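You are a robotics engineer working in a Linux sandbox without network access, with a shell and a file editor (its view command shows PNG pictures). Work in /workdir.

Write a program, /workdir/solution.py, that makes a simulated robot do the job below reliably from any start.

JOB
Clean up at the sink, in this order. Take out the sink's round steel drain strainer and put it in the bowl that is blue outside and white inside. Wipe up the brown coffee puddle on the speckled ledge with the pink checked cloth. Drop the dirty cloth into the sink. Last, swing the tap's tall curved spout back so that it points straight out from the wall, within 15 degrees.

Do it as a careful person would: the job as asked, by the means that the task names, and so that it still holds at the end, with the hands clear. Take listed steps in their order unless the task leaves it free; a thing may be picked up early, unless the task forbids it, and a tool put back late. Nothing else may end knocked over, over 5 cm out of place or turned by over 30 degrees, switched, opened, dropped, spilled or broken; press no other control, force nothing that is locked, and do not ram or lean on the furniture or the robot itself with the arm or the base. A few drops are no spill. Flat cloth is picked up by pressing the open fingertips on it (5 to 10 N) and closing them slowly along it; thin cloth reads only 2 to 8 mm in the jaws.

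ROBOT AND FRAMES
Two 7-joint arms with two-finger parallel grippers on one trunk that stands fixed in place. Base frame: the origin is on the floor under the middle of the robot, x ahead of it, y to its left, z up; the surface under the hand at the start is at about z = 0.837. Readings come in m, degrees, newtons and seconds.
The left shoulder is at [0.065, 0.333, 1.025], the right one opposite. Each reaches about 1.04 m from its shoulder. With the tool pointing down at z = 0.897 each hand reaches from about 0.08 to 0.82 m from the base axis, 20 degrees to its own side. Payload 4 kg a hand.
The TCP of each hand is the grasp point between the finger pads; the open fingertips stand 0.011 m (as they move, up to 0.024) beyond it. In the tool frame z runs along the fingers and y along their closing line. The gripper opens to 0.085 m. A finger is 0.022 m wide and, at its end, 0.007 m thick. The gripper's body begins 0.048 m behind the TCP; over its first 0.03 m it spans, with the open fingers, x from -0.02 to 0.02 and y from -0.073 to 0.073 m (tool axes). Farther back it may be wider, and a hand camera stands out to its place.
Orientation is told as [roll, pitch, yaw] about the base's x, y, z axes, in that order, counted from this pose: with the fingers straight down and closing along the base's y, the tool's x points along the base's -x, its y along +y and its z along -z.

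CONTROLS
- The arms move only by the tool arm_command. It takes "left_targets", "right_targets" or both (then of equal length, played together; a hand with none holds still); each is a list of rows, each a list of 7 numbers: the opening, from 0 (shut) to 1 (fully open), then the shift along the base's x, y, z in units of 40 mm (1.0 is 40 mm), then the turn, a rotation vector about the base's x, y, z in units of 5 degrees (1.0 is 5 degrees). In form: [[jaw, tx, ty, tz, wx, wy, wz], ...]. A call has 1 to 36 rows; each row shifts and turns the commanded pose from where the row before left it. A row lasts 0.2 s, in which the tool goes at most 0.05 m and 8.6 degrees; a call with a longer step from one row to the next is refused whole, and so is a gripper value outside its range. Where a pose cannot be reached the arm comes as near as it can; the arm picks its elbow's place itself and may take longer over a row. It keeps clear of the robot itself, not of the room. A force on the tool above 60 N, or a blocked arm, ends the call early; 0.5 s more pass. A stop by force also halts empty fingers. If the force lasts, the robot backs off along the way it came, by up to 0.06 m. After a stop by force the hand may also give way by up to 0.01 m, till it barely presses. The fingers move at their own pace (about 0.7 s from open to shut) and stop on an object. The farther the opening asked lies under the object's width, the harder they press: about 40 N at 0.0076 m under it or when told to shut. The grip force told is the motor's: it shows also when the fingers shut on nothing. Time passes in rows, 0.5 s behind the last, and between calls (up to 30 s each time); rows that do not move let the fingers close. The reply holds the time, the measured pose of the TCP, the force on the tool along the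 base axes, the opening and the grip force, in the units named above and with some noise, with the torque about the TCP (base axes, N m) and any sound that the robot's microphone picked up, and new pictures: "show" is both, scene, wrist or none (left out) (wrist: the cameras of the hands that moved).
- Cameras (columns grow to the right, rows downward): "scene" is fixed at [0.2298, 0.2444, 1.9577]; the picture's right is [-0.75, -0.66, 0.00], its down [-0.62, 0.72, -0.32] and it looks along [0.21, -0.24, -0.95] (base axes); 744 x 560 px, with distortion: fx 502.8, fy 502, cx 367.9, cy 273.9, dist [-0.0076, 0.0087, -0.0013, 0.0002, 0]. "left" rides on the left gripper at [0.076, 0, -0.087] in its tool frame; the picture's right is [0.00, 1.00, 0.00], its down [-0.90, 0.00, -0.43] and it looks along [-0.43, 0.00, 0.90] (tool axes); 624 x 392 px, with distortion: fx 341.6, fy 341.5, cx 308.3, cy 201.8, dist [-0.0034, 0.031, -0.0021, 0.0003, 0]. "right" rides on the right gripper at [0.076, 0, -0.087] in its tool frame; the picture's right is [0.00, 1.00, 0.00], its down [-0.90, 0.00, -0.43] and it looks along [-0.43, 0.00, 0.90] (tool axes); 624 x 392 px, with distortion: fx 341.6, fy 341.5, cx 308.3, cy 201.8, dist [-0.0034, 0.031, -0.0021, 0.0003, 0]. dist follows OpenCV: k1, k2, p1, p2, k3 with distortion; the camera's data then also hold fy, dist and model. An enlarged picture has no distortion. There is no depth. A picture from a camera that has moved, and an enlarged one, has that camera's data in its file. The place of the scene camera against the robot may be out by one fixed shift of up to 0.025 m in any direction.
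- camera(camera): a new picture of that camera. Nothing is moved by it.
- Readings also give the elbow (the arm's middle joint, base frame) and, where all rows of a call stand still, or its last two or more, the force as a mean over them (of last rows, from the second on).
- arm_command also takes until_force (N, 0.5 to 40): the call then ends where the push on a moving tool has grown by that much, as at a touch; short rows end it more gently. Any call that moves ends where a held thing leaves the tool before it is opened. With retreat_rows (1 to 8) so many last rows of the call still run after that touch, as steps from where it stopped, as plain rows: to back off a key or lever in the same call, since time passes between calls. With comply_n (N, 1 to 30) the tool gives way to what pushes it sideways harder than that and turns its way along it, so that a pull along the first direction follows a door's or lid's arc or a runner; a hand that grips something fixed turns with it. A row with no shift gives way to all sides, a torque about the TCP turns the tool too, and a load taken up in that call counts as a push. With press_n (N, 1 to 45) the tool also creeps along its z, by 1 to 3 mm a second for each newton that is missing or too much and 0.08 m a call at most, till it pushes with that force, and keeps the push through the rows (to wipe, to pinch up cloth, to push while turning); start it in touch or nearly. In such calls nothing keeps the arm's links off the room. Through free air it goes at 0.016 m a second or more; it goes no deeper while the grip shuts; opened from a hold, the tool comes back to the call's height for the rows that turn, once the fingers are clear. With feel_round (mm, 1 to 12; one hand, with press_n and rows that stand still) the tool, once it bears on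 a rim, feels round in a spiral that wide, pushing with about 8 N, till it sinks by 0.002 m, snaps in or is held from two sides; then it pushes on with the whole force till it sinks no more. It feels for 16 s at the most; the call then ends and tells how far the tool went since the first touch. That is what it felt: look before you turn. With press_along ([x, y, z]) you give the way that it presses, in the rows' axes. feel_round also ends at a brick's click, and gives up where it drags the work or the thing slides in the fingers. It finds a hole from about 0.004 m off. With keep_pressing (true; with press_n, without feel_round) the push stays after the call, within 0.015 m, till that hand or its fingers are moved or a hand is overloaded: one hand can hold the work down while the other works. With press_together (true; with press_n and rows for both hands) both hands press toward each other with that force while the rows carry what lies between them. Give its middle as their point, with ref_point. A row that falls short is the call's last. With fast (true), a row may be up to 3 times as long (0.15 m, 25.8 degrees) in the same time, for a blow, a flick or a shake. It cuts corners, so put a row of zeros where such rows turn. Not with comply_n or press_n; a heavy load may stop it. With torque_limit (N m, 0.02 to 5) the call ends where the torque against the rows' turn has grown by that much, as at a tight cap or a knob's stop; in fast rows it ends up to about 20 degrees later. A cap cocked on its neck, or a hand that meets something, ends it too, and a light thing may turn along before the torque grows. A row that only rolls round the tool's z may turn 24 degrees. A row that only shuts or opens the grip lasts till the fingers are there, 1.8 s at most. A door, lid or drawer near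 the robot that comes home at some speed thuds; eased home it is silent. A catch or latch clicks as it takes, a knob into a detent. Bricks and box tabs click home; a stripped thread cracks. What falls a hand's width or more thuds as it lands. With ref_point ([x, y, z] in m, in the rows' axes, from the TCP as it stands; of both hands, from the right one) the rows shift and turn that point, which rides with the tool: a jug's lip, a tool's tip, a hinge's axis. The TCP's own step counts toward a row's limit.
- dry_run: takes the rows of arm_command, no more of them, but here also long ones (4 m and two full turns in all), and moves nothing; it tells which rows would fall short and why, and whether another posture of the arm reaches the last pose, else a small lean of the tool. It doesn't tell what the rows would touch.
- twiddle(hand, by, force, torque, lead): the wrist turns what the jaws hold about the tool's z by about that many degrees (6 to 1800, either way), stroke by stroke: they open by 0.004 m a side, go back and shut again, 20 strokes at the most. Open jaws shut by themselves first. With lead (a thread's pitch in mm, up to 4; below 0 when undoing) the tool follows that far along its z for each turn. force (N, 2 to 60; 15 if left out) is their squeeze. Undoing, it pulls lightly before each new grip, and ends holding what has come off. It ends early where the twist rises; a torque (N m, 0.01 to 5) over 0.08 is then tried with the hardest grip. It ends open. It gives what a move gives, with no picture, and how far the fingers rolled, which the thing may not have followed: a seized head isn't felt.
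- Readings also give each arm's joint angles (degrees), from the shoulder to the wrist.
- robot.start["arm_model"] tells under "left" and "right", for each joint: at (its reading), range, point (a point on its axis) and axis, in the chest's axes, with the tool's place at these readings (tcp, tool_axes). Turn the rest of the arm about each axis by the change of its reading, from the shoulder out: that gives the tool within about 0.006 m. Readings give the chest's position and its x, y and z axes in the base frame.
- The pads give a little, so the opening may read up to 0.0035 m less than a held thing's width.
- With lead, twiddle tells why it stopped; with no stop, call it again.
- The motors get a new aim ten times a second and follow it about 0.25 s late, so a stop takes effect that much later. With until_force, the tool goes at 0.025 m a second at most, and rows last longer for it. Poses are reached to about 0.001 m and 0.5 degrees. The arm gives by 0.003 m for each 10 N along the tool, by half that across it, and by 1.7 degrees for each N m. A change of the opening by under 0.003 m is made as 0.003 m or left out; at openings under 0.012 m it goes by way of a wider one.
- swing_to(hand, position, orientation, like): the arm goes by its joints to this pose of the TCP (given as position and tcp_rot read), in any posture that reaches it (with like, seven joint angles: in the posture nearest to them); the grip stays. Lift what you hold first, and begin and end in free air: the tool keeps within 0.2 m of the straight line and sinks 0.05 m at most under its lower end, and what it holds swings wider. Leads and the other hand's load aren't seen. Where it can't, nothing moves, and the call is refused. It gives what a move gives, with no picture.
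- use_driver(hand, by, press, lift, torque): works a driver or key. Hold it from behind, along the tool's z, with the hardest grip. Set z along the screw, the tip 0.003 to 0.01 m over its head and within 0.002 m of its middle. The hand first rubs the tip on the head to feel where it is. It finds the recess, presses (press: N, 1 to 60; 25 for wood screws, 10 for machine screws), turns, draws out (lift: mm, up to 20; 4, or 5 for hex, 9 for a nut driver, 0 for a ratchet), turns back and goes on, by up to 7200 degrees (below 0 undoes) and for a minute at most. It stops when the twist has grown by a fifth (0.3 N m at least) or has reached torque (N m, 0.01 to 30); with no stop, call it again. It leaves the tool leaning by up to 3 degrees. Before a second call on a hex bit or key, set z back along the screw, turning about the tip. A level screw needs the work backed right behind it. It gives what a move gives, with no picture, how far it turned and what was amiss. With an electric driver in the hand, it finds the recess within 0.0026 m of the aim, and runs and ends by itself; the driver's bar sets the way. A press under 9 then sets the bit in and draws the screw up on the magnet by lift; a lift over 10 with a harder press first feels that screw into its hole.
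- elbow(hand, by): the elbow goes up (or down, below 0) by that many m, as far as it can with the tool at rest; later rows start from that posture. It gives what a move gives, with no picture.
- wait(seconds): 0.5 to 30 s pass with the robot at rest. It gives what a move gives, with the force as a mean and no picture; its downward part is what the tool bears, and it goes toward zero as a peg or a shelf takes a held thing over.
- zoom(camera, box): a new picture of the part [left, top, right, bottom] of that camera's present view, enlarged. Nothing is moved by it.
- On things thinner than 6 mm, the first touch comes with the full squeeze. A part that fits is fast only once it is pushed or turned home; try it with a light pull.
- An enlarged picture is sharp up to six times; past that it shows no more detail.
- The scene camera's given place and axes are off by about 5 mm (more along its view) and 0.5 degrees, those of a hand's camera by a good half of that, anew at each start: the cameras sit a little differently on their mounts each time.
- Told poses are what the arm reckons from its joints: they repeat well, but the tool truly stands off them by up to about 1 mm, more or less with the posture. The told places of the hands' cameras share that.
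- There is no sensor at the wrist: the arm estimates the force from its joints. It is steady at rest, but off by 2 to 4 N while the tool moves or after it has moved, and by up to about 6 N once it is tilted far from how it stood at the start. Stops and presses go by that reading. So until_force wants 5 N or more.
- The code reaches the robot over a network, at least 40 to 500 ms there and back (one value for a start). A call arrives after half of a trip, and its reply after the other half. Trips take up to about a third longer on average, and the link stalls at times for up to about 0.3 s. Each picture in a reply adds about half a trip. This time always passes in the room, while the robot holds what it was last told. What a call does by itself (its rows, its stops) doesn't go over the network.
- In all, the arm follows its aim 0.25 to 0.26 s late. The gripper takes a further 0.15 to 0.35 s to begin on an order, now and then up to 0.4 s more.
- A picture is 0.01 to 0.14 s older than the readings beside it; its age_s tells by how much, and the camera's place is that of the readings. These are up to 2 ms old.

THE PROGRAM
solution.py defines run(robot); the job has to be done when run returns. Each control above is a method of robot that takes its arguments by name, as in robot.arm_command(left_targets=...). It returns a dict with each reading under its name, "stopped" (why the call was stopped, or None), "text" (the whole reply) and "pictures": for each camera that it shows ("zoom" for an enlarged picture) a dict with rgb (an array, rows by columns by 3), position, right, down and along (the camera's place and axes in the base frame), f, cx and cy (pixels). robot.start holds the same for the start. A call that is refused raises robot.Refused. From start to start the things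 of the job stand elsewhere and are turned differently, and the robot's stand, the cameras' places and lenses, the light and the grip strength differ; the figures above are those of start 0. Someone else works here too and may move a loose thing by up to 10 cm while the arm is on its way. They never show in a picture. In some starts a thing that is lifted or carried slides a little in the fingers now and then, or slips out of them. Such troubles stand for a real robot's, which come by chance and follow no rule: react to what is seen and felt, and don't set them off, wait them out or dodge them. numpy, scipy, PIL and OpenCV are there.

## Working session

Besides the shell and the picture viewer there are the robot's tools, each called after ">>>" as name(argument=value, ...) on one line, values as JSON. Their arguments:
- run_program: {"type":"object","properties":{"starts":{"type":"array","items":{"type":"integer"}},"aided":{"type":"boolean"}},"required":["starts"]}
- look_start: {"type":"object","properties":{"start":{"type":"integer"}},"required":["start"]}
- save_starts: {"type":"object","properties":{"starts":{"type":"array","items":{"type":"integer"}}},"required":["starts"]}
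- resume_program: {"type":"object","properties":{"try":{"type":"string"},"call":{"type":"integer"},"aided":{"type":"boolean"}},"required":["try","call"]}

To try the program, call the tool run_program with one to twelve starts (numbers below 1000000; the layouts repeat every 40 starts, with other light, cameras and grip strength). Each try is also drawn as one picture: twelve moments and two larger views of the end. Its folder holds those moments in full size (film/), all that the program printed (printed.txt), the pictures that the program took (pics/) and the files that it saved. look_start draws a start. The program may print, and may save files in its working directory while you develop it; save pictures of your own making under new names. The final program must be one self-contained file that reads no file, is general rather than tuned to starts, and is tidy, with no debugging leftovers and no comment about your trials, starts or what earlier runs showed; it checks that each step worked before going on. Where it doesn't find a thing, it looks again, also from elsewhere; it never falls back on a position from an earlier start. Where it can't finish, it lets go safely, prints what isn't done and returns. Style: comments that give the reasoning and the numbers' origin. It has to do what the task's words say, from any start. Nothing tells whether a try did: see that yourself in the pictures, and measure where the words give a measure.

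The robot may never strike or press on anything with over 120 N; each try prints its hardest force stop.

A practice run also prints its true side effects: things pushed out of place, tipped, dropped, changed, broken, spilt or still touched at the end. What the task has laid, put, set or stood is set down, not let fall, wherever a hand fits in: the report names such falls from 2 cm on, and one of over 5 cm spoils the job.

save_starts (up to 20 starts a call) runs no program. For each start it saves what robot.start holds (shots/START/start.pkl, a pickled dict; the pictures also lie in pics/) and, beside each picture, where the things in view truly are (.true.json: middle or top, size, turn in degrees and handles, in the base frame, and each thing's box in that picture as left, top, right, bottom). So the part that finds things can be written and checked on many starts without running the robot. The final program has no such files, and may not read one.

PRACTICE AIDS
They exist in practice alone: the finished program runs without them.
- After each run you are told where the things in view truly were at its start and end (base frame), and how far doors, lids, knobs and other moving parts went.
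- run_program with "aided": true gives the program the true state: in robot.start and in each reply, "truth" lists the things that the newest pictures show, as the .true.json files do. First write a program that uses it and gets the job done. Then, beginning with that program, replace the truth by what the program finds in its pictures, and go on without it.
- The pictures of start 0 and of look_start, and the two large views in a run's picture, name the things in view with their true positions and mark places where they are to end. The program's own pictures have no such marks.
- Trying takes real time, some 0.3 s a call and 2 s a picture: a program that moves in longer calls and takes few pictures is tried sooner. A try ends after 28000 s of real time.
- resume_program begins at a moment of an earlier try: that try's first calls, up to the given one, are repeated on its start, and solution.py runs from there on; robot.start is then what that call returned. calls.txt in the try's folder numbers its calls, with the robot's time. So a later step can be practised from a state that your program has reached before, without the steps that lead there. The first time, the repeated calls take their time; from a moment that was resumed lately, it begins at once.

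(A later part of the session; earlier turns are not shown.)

View /workdir/dev/a.jpg

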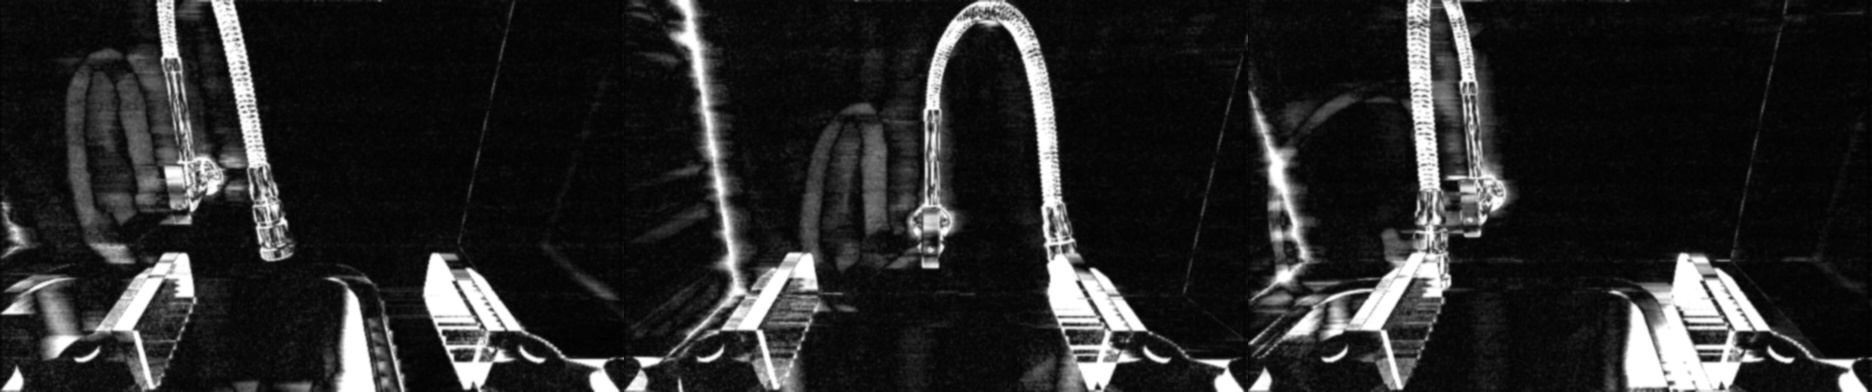

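```bash
cd /workdir; ls; ls dev; cat dev/p1.py
```

```text
dev
pics
runs
shots
solution.py
start0
a.jpg
geo.py
lib0.py
m.py
mont.py
p1.py
p2.py
scene_0.jpg
scene_12.jpg
scene_18.jpg
scene_24.jpg
scene_30.jpg
scene_36.jpg
scene_6.jpg
summ.py
summ2.py
t1.py
t2.py
t3.py
t4.py
t5.py
t6.py
t7.py
t8.py
vis.py
"""Clean up at the sink: strainer into the bowl, wipe the ledge, cloth into the
sink, spout straight.

The left arm does the work, since only it reaches the drain. Its camera rides on
the far side of the hand, where it clears the sink's front wall and looks
straight down while the fingers lean outward for reach. The right hand only
lends its camera. The scene camera may be out by 0.025 m, so it only tells where
to look; whatever is touched is first measured with a hand camera.

Lengths are in m, angles in degrees, all in the base frame. Sizes of things were
measured in enlarged pictures; their places are always found anew.
"""

import cv2
import numpy as np
from scipy.ndimage import map_coordinates, median_filter
from scipy.optimize import minimize
from scipy.signal import fftconvolve
from scipy.spatial.transform import Rotation

UP = np.array([0.0, 0.0, 1.0])

# The counter's height is given with the job; the other heights hang on it.
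COUNTER_Z = 0.837
DRAIN_Z = COUNTER_Z - 0.199         # the drain's flange
SINK_FLOOR_Z = DRAIN_Z + 0.005      # the floor slopes up from the drain
SINK_OPENING = np.array([0.18, 0.21])   # half sizes in x and y, about the drain
FLANGE_RADIUS = 0.0585

# The strainer is a basket with a knob on a post. Heights count from its floor.
RIM_RADIUS, RIM_HEIGHT = 0.043, 0.034
FLOOR_RADIUS = 0.0293
HOLE_RINGS = ((0.0246, 16), (0.0178, 12))   # radius, number of holes
HOLE_SIZE = 0.0037
KNOB_SIZE, KNOB_HEIGHT = 0.0108, 0.029
SEATED_Z = DRAIN_Z - 0.035          # its floor while it sits in the drain

BOWL_RADIUS, BOWL_HEIGHT, BOWL_FLOOR = 0.074, 0.068, 0.008

CLOTH_THICKNESS = 0.018             # folded, as it lies

# The spout's middle line as (distance from its upright axis, z, tube radius).
RISER = np.array([[0.0, z, 0.008] for z in np.linspace(1.00, 1.13, 14)])
HOSE = np.array([[np.interp(z, [0.98, 1.02, 1.05, 1.10, 1.13], [0.175, 0.165, 0.156, 0.147, 0.138]),
                  z, 0.012 if z < 1.025 else 0.008] for z in np.linspace(0.98, 1.13, 16)])

# Where the left arm can work at all: x range, y range.
WORK_AREA = (0.15, 1.10), (-0.60, 0.62)


# --------------------------------------------------------------------- geometry

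def turn(axis, degrees):
    return Rotation.from_euler(axis, degrees, degrees=True).as_matrix()


FINGERS_DOWN = np.diag([-1.0, 1.0, -1.0])   # the tool's axes at [0, 0, 0]


def attitude(heading=0.0, lean=0.0, spin=0.0):
    """Tool axes with the fingers leaning from straight down toward a heading.

    Without spin the camera is on the side that the fingers lean to.
    """
    return turn("z", heading) @ turn("y", -lean) @ turn("z", 180 + spin) @ FINGERS_DOWN


def level(heading):
    return np.array([np.cos(np.radians(heading)), np.sin(np.radians(heading)), 0.0])


def at(place, z):
    return np.array([place[0], place[1], z])


def apart(a, b):
    """Distance seen from above."""
    return float(np.hypot(a[0] - b[0], a[1] - b[1]))


def around(place, half):
    return (place[0] - half, place[0] + half), (place[1] - half, place[1] + half)


def grid(area, z, cell):
    """Points of a level plane; rows run along x, columns along y."""
    xs, ys = (np.arange(low, high, cell) for low, high in area)
    return np.stack(np.broadcast_arrays(xs[:, None], ys[None, :], z), axis=-1)


# ----------------------------------------------------------------------- vision

def blur(image, sigma):
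    return cv2.GaussianBlur(np.asarray(image, np.float32), (0, 0), sigma)


def disc(radius):
    size = 2 * max(1, int(round(radius))) + 1
    return cv2.getStructuringElement(cv2.MORPH_ELLIPSE, (size, size))


def log_grey(rgb):
    # Logarithms make contrasts the same in light and shade; 12 damps dark grain.
    return np.log(rgb.mean(axis=-1) + 12.0)


def tint(rgb):
    """Red and blue against green, as logarithms, so brightness drops out."""
    logs = np.log(rgb + 4.0)
    return logs[..., 0] - logs[..., 1], logs[..., 2] - logs[..., 1]


class View:
    """A picture, its camera, and which of its pixels the robot leaves free."""

    def __init__(self, picture):
        self.rgb = np.asarray(picture["rgb"], np.float32)
        self.origin = np.array(picture["position"], float)
        self.axes = np.array([picture[k] for k in ("right", "down", "along")], float)
        self.focal = np.array([picture["f"], picture.get("fy", picture["f"])])
        self.centre = np.array([picture["cx"], picture["cy"]])
        self.dist = picture.get("dist", np.zeros(5))
        self.free = np.ones(self.rgb.shape[:2], np.uint8)

    def depth(self, points):
        return (points - self.origin) @ self.axes[2]

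    def project(self, points):
        local = (np.asarray(points, float) - self.origin) @ self.axes.T
        x, y = np.moveaxis(local[..., :2] / np.maximum(local[..., 2:], 1e-3), -1, 0)
        # Far outside the picture the lens polynomial would fold back into it.
        r = np.minimum(x * x + y * y, 2.0)
        k1, k2, p1, p2, k3 = self.dist
        gain = 1 + r * (k1 + r * (k2 + r * k3))
        near = r < 2.0
        u = x * gain + near * (2 * p1 * x * y + p2 * (r + 2 * x * x))
        v = y * gain + near * (2 * p2 * x * y + p1 * (r + 2 * y * y))
        return np.stack([u, v], axis=-1) * self.focal + self.centre

    def hide_ball(self, middle, radius):
        depth = self.depth(middle)
        if depth > radius:
            # The six poles bound the outline well also where it is stretched.
            poles = middle + radius * np.vstack([self.axes, -self.axes])
            spot = self.project(middle)
            size = np.linalg.norm(self.project(poles) - spot, axis=1).max()
            if np.abs(spot).max() < 5000:
                cv2.circle(self.free, tuple(int(c) for c in spot), int(min(size, 5000)), 0, -1)

    def hide_hull(self, corners):
        pixels = np.clip(self.project(corners), -5000, 5000).astype(np.int32)
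        cv2.fillConvexPoly(self.free, cv2.convexHull(pixels), 0)

    def sample(self, image, points):
        """Values of a one-channel image at points in space; 0 outside the picture."""
        pixels = self.project(points)
        return map_coordinates(image, [pixels[..., 1], pixels[..., 0]], order=1, output=float)

    def plan(self, points):
        """The picture redrawn on a grid of points, and where those are seen."""
        pixels = np.clip(self.project(points), -10, 10000).astype(np.float32)
        # Where a cell covers several pixels, average them instead of picking one.
        cell = np.linalg.norm(points[0, 1] - points[0, 0])
        span = cell * self.focal[0] / max(self.depth(points.mean(axis=(0, 1))), 0.1)
        source = blur(self.rgb, 0.4 * span) if span > 1.5 else self.rgb
        rgb = cv2.remap(source, pixels, None, cv2.INTER_LINEAR, borderMode=cv2.BORDER_REPLICATE)
        return rgb, cv2.remap(self.free, pixels, None, cv2.INTER_NEAREST) > 0


def ring_scores(view, points, radius):
    """For each grid point: how well edges run along a circle about it (-1 to 1).

    Only the edges' direction counts, not whether they are light or dark, because
    polished steel and glaze change their shading with every view. Speckles point
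    all ways and stripes one way, so both add up to nothing.
    """
    rgb, seen = view.plan(points)
    cell = np.linalg.norm(points[0, 1] - points[0, 0])
    gx, gy = np.gradient(blur(log_grey(rgb), 0.6))
    strength = blur(gx * gx + gy * gy, 0.8) + 0.02 ** 2     # 2 % a cell is grain
    field = (blur(gx * gx - gy * gy, 0.8) + 2j * blur(gx * gy, 0.8)) / strength
    reach = int(radius / cell) + 3
    x, y = np.mgrid[-reach:reach + 1, -reach:reach + 1]
    ring = np.exp(-0.5 * (np.hypot(x, y) - radius / cell) ** 2 / 0.7 ** 2)
    ring /= ring.sum()
    votes = fftconvolve(field * seen, ring * np.exp(-2j * np.arctan2(y, x)), "same").real
    # A partly hidden circle is judged by what is seen, but a short arc cannot win.
    return votes / np.maximum(fftconvolve(seen, ring, "same"), 0.55)


def peaks(scores, points, count, least):
    """The best local maxima as (score, point), best first."""
    scores = scores.astype(np.float32)
    rows, cols = np.nonzero((scores >= cv2.dilate(scores, disc(8))) & (scores > least))
    order = np.argsort(-scores[rows, cols])[:count]
    return [(float(scores[rows[k], cols[k]]), points[rows[k], cols[k]]) for k in order]


def cell_size(view, z):
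    """About one pixel's width on a level plane, as a grid's cell."""
    return float(np.clip((view.origin[2] - z) / view.focal[0], 0.001, 0.002))


def circle(middle, radius, count=72):
    angles = np.linspace(0, 2 * np.pi, count, endpoint=False)
    return middle + radius * np.stack([np.cos(angles), np.sin(angles), 0 * angles], axis=-1)


def roughness(view, points):
    """Typical difference in brightness between neighbours in a row of points."""
    seen = view.sample(view.free, points) > 0.99
    steps = np.abs(np.diff(view.sample(log_grey(view.rgb), points)))[seen[1:] & seen[:-1]]
    return float(np.median(steps)) if len(steps) > 8 else np.inf


def find_drains(view, area=WORK_AREA):
    """Likely places of the drain, best first: two rings in a smooth steel floor."""
    points = grid(area, DRAIN_Z, cell_size(view, DRAIN_Z))
    scores = np.minimum(ring_scores(view, points, FLANGE_RADIUS), ring_scores(view, points, RIM_RADIUS))
    return [(score, place) for score, place in peaks(scores, points, 6, 0.35)
            if roughness(view, circle(place, 0.075)) < 0.06]


def blueness(view, middle):
    """How much bluer than its surroundings the bowl's edge is, over its bluest third."""
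    red, blue = tint(view.rgb)
    rings = np.stack([circle(middle, r) for r in BOWL_RADIUS + np.linspace(-0.006, 0.006, 13)])
    seen = view.sample(view.free, rings).min(axis=0) > 0.99
    values = view.sample(blue - red, rings)[:, seen]
    return float(np.percentile(values.max(axis=0) - np.median(values, axis=0), 67)) if seen.any() else 0.0


def find_bowls(view, area=WORK_AREA):
    """Likely middles of the bowl's rim, best first: a ring with a smooth, pale inside."""
    z = COUNTER_Z + BOWL_HEIGHT
    points = grid(area, z, cell_size(view, z))
    found = peaks(ring_scores(view, points, BOWL_RADIUS), points, 6, 0.35)
    return [(score, place) for score, place in found if roughness(view, circle(place, 0.064)) < 0.04]


def blobs(mask, least):
    """The connected parts of a mask with at least so many cells, largest first."""
    count, labels, stats, _ = cv2.connectedComponentsWithStats(mask.astype(np.uint8))
    sizes = stats[1:count, cv2.CC_STAT_AREA]
    return [labels == k + 1 for k in np.argsort(-sizes) if sizes[k] >= least]


def is_pink(rgb):
    # The cloth reads about (0.8, 0.3); wood and coffee are as red, but lack blue.
    red, blue = tint(rgb)
    return (red > 0.35) & (blue > 0.0) & (rgb[..., 0] > 25)


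def find_cloth(view, z, area=WORK_AREA):
    """The cloth's points on the plane at height z, or None."""
    cell = 0.002
    points = grid(area, z, cell)
    rgb, seen = view.plan(points)
    # Closing by 8 mm bridges its white stripes.
    mask = cv2.morphologyEx((is_pink(rgb) & seen).astype(np.uint8), cv2.MORPH_CLOSE, disc(0.008 / cell))
    parts = blobs(mask, 0.002 / cell ** 2)      # a seventh of it is enough to know it
    return points[parts[0]] if parts else None


def coffee_map(view, points):
    """Masks on a grid of the ledge: where coffee lies, and where it would be seen."""
    rgb, seen = view.plan(points)
    cell = np.linalg.norm(points[0, 1] - points[0, 0])
    rgb = blur(rgb, 0.0015 / cell)              # evens out the ledge's speckles
    seen &= cv2.dilate(is_pink(rgb).astype(np.uint8), disc(0.006 / cell)) == 0
    seen &= (rgb.min(axis=-1) < 225) & (rgb.max(axis=-1) > 30)      # neither glare nor black
    if not seen.any():
        return seen, seen
    red, blue = tint(rgb)
    brown = red - blue
    # Over the ledge's own tint, the puddle is 0.7 browner and a thin remnant 0.35;
    # the damp trace of the cloth, which dries by itself, and shadows stay under 0.2.
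    return seen & (brown - np.median(brown[seen]) > 0.27), seen


def find_puddle(view, area=WORK_AREA):
    """The puddle's points, or None: the largest brown patch with speckles all round."""
    cell = 0.002
    points = grid(area, COUNTER_Z, cell)
    wet, seen = coffee_map(view, points)
    grey = log_grey(view.plan(points)[0])
    # Speckles vary along x and y alike, unlike the striped top or wood grain.
    gx, gy = np.gradient(grey)
    speckled = np.minimum(blur(np.abs(gx), 4), blur(np.abs(gy), 4)) > 0.018
    for part in blobs(wet, 0.0008 / cell ** 2):
        grown = [cv2.dilate(part.astype(np.uint8), disc(r / cell)) > 0 for r in (0.012, 0.028)]
        border = grown[1] & ~grown[0] & seen
        if part.sum() * cell ** 2 < 0.03 and border.any() and (speckled & ~wet)[border].mean() > 0.65:
            return points[part]
    return None
```

```bash
cd /workdir; cat dev/p2.py; cat dev/lib0.py; cat solution.py | tail -80
```

```text
def hole_contrast(grey, hole_pixels):
    """Spots of a hole's size, scaled so that faint and strong ones count alike."""
    spots = blur(grey, 0.25 * hole_pixels) - blur(grey, 0.6 * hole_pixels)
    return spots / (np.sqrt(blur(spots * spots, 1.5 * hole_pixels)) + 0.01)


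def find_hole_patterns(view, z, area):
    """Likely middles of the strainer's floor lying level at height z, best first.

    A ring of n holes makes the brightness swing n times round its circle,
    however the strainer is turned. An empty drain has rings too, but no holes.
    """
    cell = 0.0008
    points = grid(area, z, cell)
    rgb, seen = view.plan(points)
    spots = hole_contrast(log_grey(rgb), HOLE_SIZE / cell) * seen
    reach = int(FLOOR_RADIUS / cell)
    x, y = np.mgrid[-reach:reach + 1, -reach:reach + 1]
    swings = []
    for radius, count in HOLE_RINGS:
        ring = np.exp(-0.5 * (np.hypot(x, y) - radius / cell) ** 2)
        wave = ring / ring.sum() * np.exp(1j * count * np.arctan2(y, x))
        swings.append(np.abs(fftconvolve(spots, wave, "same")))
    return peaks(np.mean(swings, axis=0), points, 3, 0.3)


def fit_hole_pattern(view, guess):
    """Refines a level floor's middle in x, y and, from its size in the picture, z."""
    spots = hole_contrast(log_grey(view.rgb), HOLE_SIZE * view.focal[0] / view.depth(guess)) * view.free
    angles = np.linspace(0, 2 * np.pi, 128, endpoint=False)
    # Searching along the line of sight keeps the pattern centred while it scales.
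    sight = (guess - view.origin) / (guess - view.origin)[2]
    steps = np.array([[0.001, 0, 0], [0, 0.001, 0], 0.005 * sight])

    def cost(shift):
        return -np.mean([np.abs(np.mean(view.sample(spots, circle(guess + shift @ steps, radius, 128))
                                        * np.exp(1j * count * angles))) for radius, count in HOLE_RINGS])

    best = minimize(cost, np.zeros(3), method="Nelder-Mead",
                    options={"initial_simplex": np.vstack([np.zeros(3), np.eye(3)]), "xatol": 0.02})
    return -best.fun, guess + best.x @ steps


def upright_contrast(view):
    """How far each pixel differs from its row nearby.

    The wall's stripes are level in a camera that faces it, so only upright
    things stand out; their soft shadows do so far less than the tap itself.
    """
    grey = np.clip(view.rgb.mean(axis=-1), 0, 255)
    behind = median_filter(grey[:, ::4], size=(1, 21), mode="nearest")
    behind = cv2.resize(behind, grey.shape[::-1], interpolation=cv2.INTER_LINEAR)
    return blur(np.minimum(np.abs(np.log((grey + 12) / (behind + 12))), 0.4) / 0.4, 1.0)


def spout_line(pivot, angle, part):
    """Points of a part of the spout; angle is its swing to the robot's right."""
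    angle = np.radians(np.asarray(angle, float))[..., None]
    pivot = np.asarray(pivot, float)[..., None, :]
    return np.stack(np.broadcast_arrays(pivot[..., 0] - part[:, 0] * np.cos(angle),
                                        pivot[..., 1] - part[:, 0] * np.sin(angle), part[:, 1]), axis=-1)


def tube_score(view, contrast, line, radii):
    """Contrast across a tube along this line, less the contrast just beside it."""
    sideways = view.axes[0] * radii[:, None]
    inside = np.mean([view.sample(contrast, line + k * sideways) for k in (-0.7, 0, 0.7)], axis=0)
    beside = np.mean([view.sample(contrast, line + k * sideways) for k in (-1.8, 1.8)], axis=0)
    seen = view.sample(view.free, line)
    return ((inside - beside) * seen).sum(axis=-1) / np.maximum(seen.sum(axis=-1), 0.5 * len(radii))


def fit_spout(views, area):
    """The spout's upright axis within an area, its swing, and how sure that is.

    Both the riser and the hose that hangs from it must match in every view, so
    that one cannot be taken for the other.
    """
    contrasts = [upright_contrast(view) for view in views]

    def scores(pivot, angle, part):
        line = spout_line(pivot, angle, part)
        return np.array([tube_score(view, contrast, line, part[:, 2])
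                         for view, contrast in zip(views, contrasts)])

    def both(pivot, angle):
        return scores(pivot, 0.0, RISER).mean(axis=0) + scores(pivot, angle, HOSE).mean(axis=0)

    pivots = grid(area, 0.0, 0.004).reshape(-1, 3)[:, :2]
    pivots = pivots[np.argsort(-scores(pivots, 0.0, RISER).mean(axis=0))[:150]]
    angles = np.arange(-75.0, 75.0, 1.5)
    table = both(pivots[:, None, :], angles[None, :])
    row, col = np.unravel_index(np.argmax(table), table.shape)
    steps = np.array([0.003, 0.002, 1.0])
    start = np.array([*pivots[row], angles[col]])
    best = minimize(lambda s: -both((start + s * steps)[:2], (start + s * steps)[2]), np.zeros(3),
                    method="Nelder-Mead",
                    options={"initial_simplex": np.vstack([np.zeros(3), np.eye(3)]), "xatol": 0.05})
    x, y, angle = start + best.x * steps
    sure = min(scores((x, y), 0.0, RISER).min(), scores((x, y), angle, HOSE).min())
    return np.array([x, y]), float(angle), float(sure)
import numpy as np, cv2
from scipy.spatial.transform import Rotation as Rot
from scipy.optimize import least_squares
R0=np.diag([-1.,1,-1])
def rz(a): return Rot.from_euler('z',a,degrees=True).as_matrix()
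def ry(a): return Rot.from_euler('y',a,degrees=True).as_matrix()
def rx(a): return Rot.from_euler('x',a,degrees=True).as_matrix()
def tool(az=0,tilt=0,spin=0): return rz(az)@ry(-tilt)@rz(spin+180)@R0
def rpy(R): return Rot.from_matrix(R@R0.T).as_euler('xyz',degrees=True)
def fromrpy(a): return Rot.from_euler('xyz',a,degrees=True).as_matrix()@R0
class Kin:
    def __init__(s,start,hand):
        m=start['arm_model'][hand]; s.c=np.array(start['chest position'])
        s.at=np.array(m['at']); s.pt=np.array(m['point'])+s.c; s.ax=np.array(m['axis']); s.ax/=np.linalg.norm(s.ax,axis=1)[:,None]
        s.tcp=np.array(m['tcp'])+s.c; s.R=fromrpy(start[hand+'_tcp_rot']); s.rng=np.array(m['range'])
    def fk(s,q):
        R=np.eye(3);t=np.zeros(3);P=[]
        Rs=Rot.from_rotvec(s.ax*np.radians(np.asarray(q)-s.at)[:,None]).as_matrix()
        for i in range(7):
            P.append(R@s.pt[i]+t)
            t=t+R@(s.pt[i]-Rs[i]@s.pt[i]); R=R@Rs[i]
        return R@s.tcp+t,R@s.R,np.array(P)
    def ik(s,p,R,q0,q3=0):
        def f(q):
            a,B,_=s.fk(q); return np.r_[(a-p)*100,Rot.from_matrix(B@R.T).as_rotvec()*30,(q[2]-q3)*.01]
        r=least_squares(f,np.clip(q0,s.rng[:,0]+1,s.rng[:,1]-1),bounds=(s.rng[:,0],s.rng[:,1]))
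        return r.x,np.linalg.norm(r.fun[:6])/100
class Bot:
    def __init__(s,robot):
        s.r=robot; s.last=robot.start; s.grip={h:min(1,robot.start[h+'_finger_gap']/.085) for h in('left','right')}
    def pose(s,h='left'): return np.array(s.last[h+'_position']),fromrpy(s.last[h+'_tcp_rot'])
    def log(s,tag,h='left'):
        d=s.last; print(tag,'t',d['clock'],d[h+'_position'],d[h+'_tcp_rot'],'q',d[h+'_joint angles'],'el',d[h+'_elbow'],'F',d[h+'_force'],'gap',d[h+'_finger_gap'],d[h+'_gripper_force'],d['stopped'] or '')
    def go(s,p=None,R=None,h='left',step=.04,deg=7,grip=None,still=0,tag='go',**kw):
        p0,Ra=s.pose(h)
        dp=np.zeros(3) if p is None else np.array(p)-p0
        w=np.zeros(3) if R is None else Rot.from_matrix(R@Ra.T).as_rotvec(degrees=True)
        if grip is not None: s.grip[h]=grip
        n=int(max(1,np.ceil(np.linalg.norm(dp)/step),np.ceil(np.linalg.norm(w)/deg)))
        rows=[[s.grip[h],*(dp/n/.04),*(w/n/5)]]*n+[[s.grip[h],0,0,0,0,0,0]]*still
        for i in range(0,len(rows),36):
            k=dict(kw)
            if i+36<len(rows): k.pop('show',None)
            s.last=s.r.arm_command(**{h+'_targets':[[float(x) for x in r] for r in rows[i:i+36]]},**k)
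            if s.last['stopped']: break
        s.log(tag,h); return s.last
    def swing(s,p,R,like,h='left'):
        s.last=s.r.swing_to(hand=h,position=[float(x) for x in p],orientation=[float(x) for x in rpy(R)],like=[float(x) for x in like]); s.log('swing',h)
import numpy as np, cv2
from scipy.spatial.transform import Rotation as Rot
from scipy.optimize import least_squares
R0=np.diag([-1.,1,-1])
def rz(a): return Rot.from_euler('z',a,degrees=True).as_matrix()
def ry(a): return Rot.from_euler('y',a,degrees=True).as_matrix()
def rx(a): return Rot.from_euler('x',a,degrees=True).as_matrix()
def tool(az=0,tilt=0,spin=0): return rz(az)@ry(-tilt)@rz(spin+180)@R0
def rpy(R): return Rot.from_matrix(R@R0.T).as_euler('xyz',degrees=True)
def fromrpy(a): return Rot.from_euler('xyz',a,degrees=True).as_matrix()@R0
class Kin:
    def __init__(s,start,hand):
        m=start['arm_model'][hand]; s.c=np.array(start['chest position'])
        s.at=np.array(m['at']); s.pt=np.array(m['point'])+s.c; s.ax=np.array(m['axis']); s.ax/=np.linalg.norm(s.ax,axis=1)[:,None]
        s.tcp=np.array(m['tcp'])+s.c; s.R=fromrpy(start[hand+'_tcp_rot']); s.rng=np.array(m['range'])
    def fk(s,q):
        R=np.eye(3);t=np.zeros(3);P=[]
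        Rs=Rot.from_rotvec(s.ax*np.radians(np.asarray(q)-s.at)[:,None]).as_matrix()
        for i in range(7):
            P.append(R@s.pt[i]+t)
            t=t+R@(s.pt[i]-Rs[i]@s.pt[i]); R=R@Rs[i]
        return R@s.tcp+t,R@s.R,np.array(P)
    def ik(s,p,R,q0,q3=0):
        def f(q):
            a,B,_=s.fk(q); return np.r_[(a-p)*100,Rot.from_matrix(B@R.T).as_rotvec()*30,(q[2]-q3)*.01]
        r=least_squares(f,np.clip(q0,s.rng[:,0]+1,s.rng[:,1]-1),bounds=(s.rng[:,0],s.rng[:,1]))
        return r.x,np.linalg.norm(r.fun[:6])/100
class Bot:
    def __init__(s,robot):
        s.r=robot; s.last=robot.start; s.grip={h:min(1,robot.start[h+'_finger_gap']/.085) for h in('left','right')}
    def pose(s,h='left'): return np.array(s.last[h+'_position']),fromrpy(s.last[h+'_tcp_rot'])
    def log(s,tag,h='left'):
        d=s.last; print(tag,'t',d['clock'],d[h+'_position'],d[h+'_tcp_rot'],'q',d[h+'_joint angles'],'el',d[h+'_elbow'],'F',d[h+'_force'],'gap',d[h+'_finger_gap'],d[h+'_gripper_force'],d['stopped'] or '')
    def go(s,p=None,R=None,h='left',step=.04,deg=7,grip=None,still=0,tag='go',**kw):
        p0,Ra=s.pose(h)
        dp=np.zeros(3) if p is None else np.array(p)-p0
        w=np.zeros(3) if R is None else Rot.from_matrix(R@Ra.T).as_rotvec(degrees=True)
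        if grip is not None: s.grip[h]=grip
        n=int(max(1,np.ceil(np.linalg.norm(dp)/step),np.ceil(np.linalg.norm(w)/deg)))
        rows=[[s.grip[h],*(dp/n/.04),*(w/n/5)]]*n+[[s.grip[h],0,0,0,0,0,0]]*still
        for i in range(0,len(rows),36):
            k=dict(kw)
            if i+36<len(rows): k.pop('show',None)
            s.last=s.r.arm_command(**{h+'_targets':[[float(x) for x in r] for r in rows[i:i+36]]},**k)
            if s.last['stopped']: break
        s.log(tag,h); return s.last
    def swing(s,p,R,like,h='left'):
        s.last=s.r.swing_to(hand=h,position=[float(x) for x in p],orientation=[float(x) for x in rpy(R)],like=[float(x) for x in like]); s.log('swing',h)
def proj(c,p):
    d=np.asarray(p)-c['position']
    return np.array([c['cx']+c['f']*(d@c['right'])/(d@c['along']), c['cy']+c['f']*(d@c['down'])/(d@c['along'])])
def run(robot):
    b=Bot(robot); b.grip['left']=1
    P=np.array([.839-.42,.254,.837]); c=robot.camera(camera='scene')['pictures']['scene']
    def zoom():
        u,v=proj(c,P); robot.zoom(camera='scene',box=[int(u-80),int(v-60),int(u+80),int(v+60)])
    def tr(w):
        print([(t['name'],t['now']) for t in b.last['truth'] if w in t['name']])
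    piv=np.array([1.05,.254,1.005]); r=.175
    def at(a): return piv-r*np.array([np.cos(np.radians(a)),np.sin(np.radians(a)),0])
    R=tool(15,80)
    b.go(at(40.2)-.09*R[:,2],R,show='wrist',grip=.6)
    b.go(at(40.2),R,step=.01,until_force=8,show='wrist')
    for a in (30,20,10,0):
        b.go(at(a-4),tool(a*15/40,80),step=.008,until_force=15,show='wrist'); tr('tap')
    b.go(at(0),step=.01,grip=1)
    b.go(at(0)-[.12,0,-.03],show='both'); tr('tap')
    b.go([.72,.15,1.05],tool(0,95),show='both'); tr('tap')
    zoom()
```

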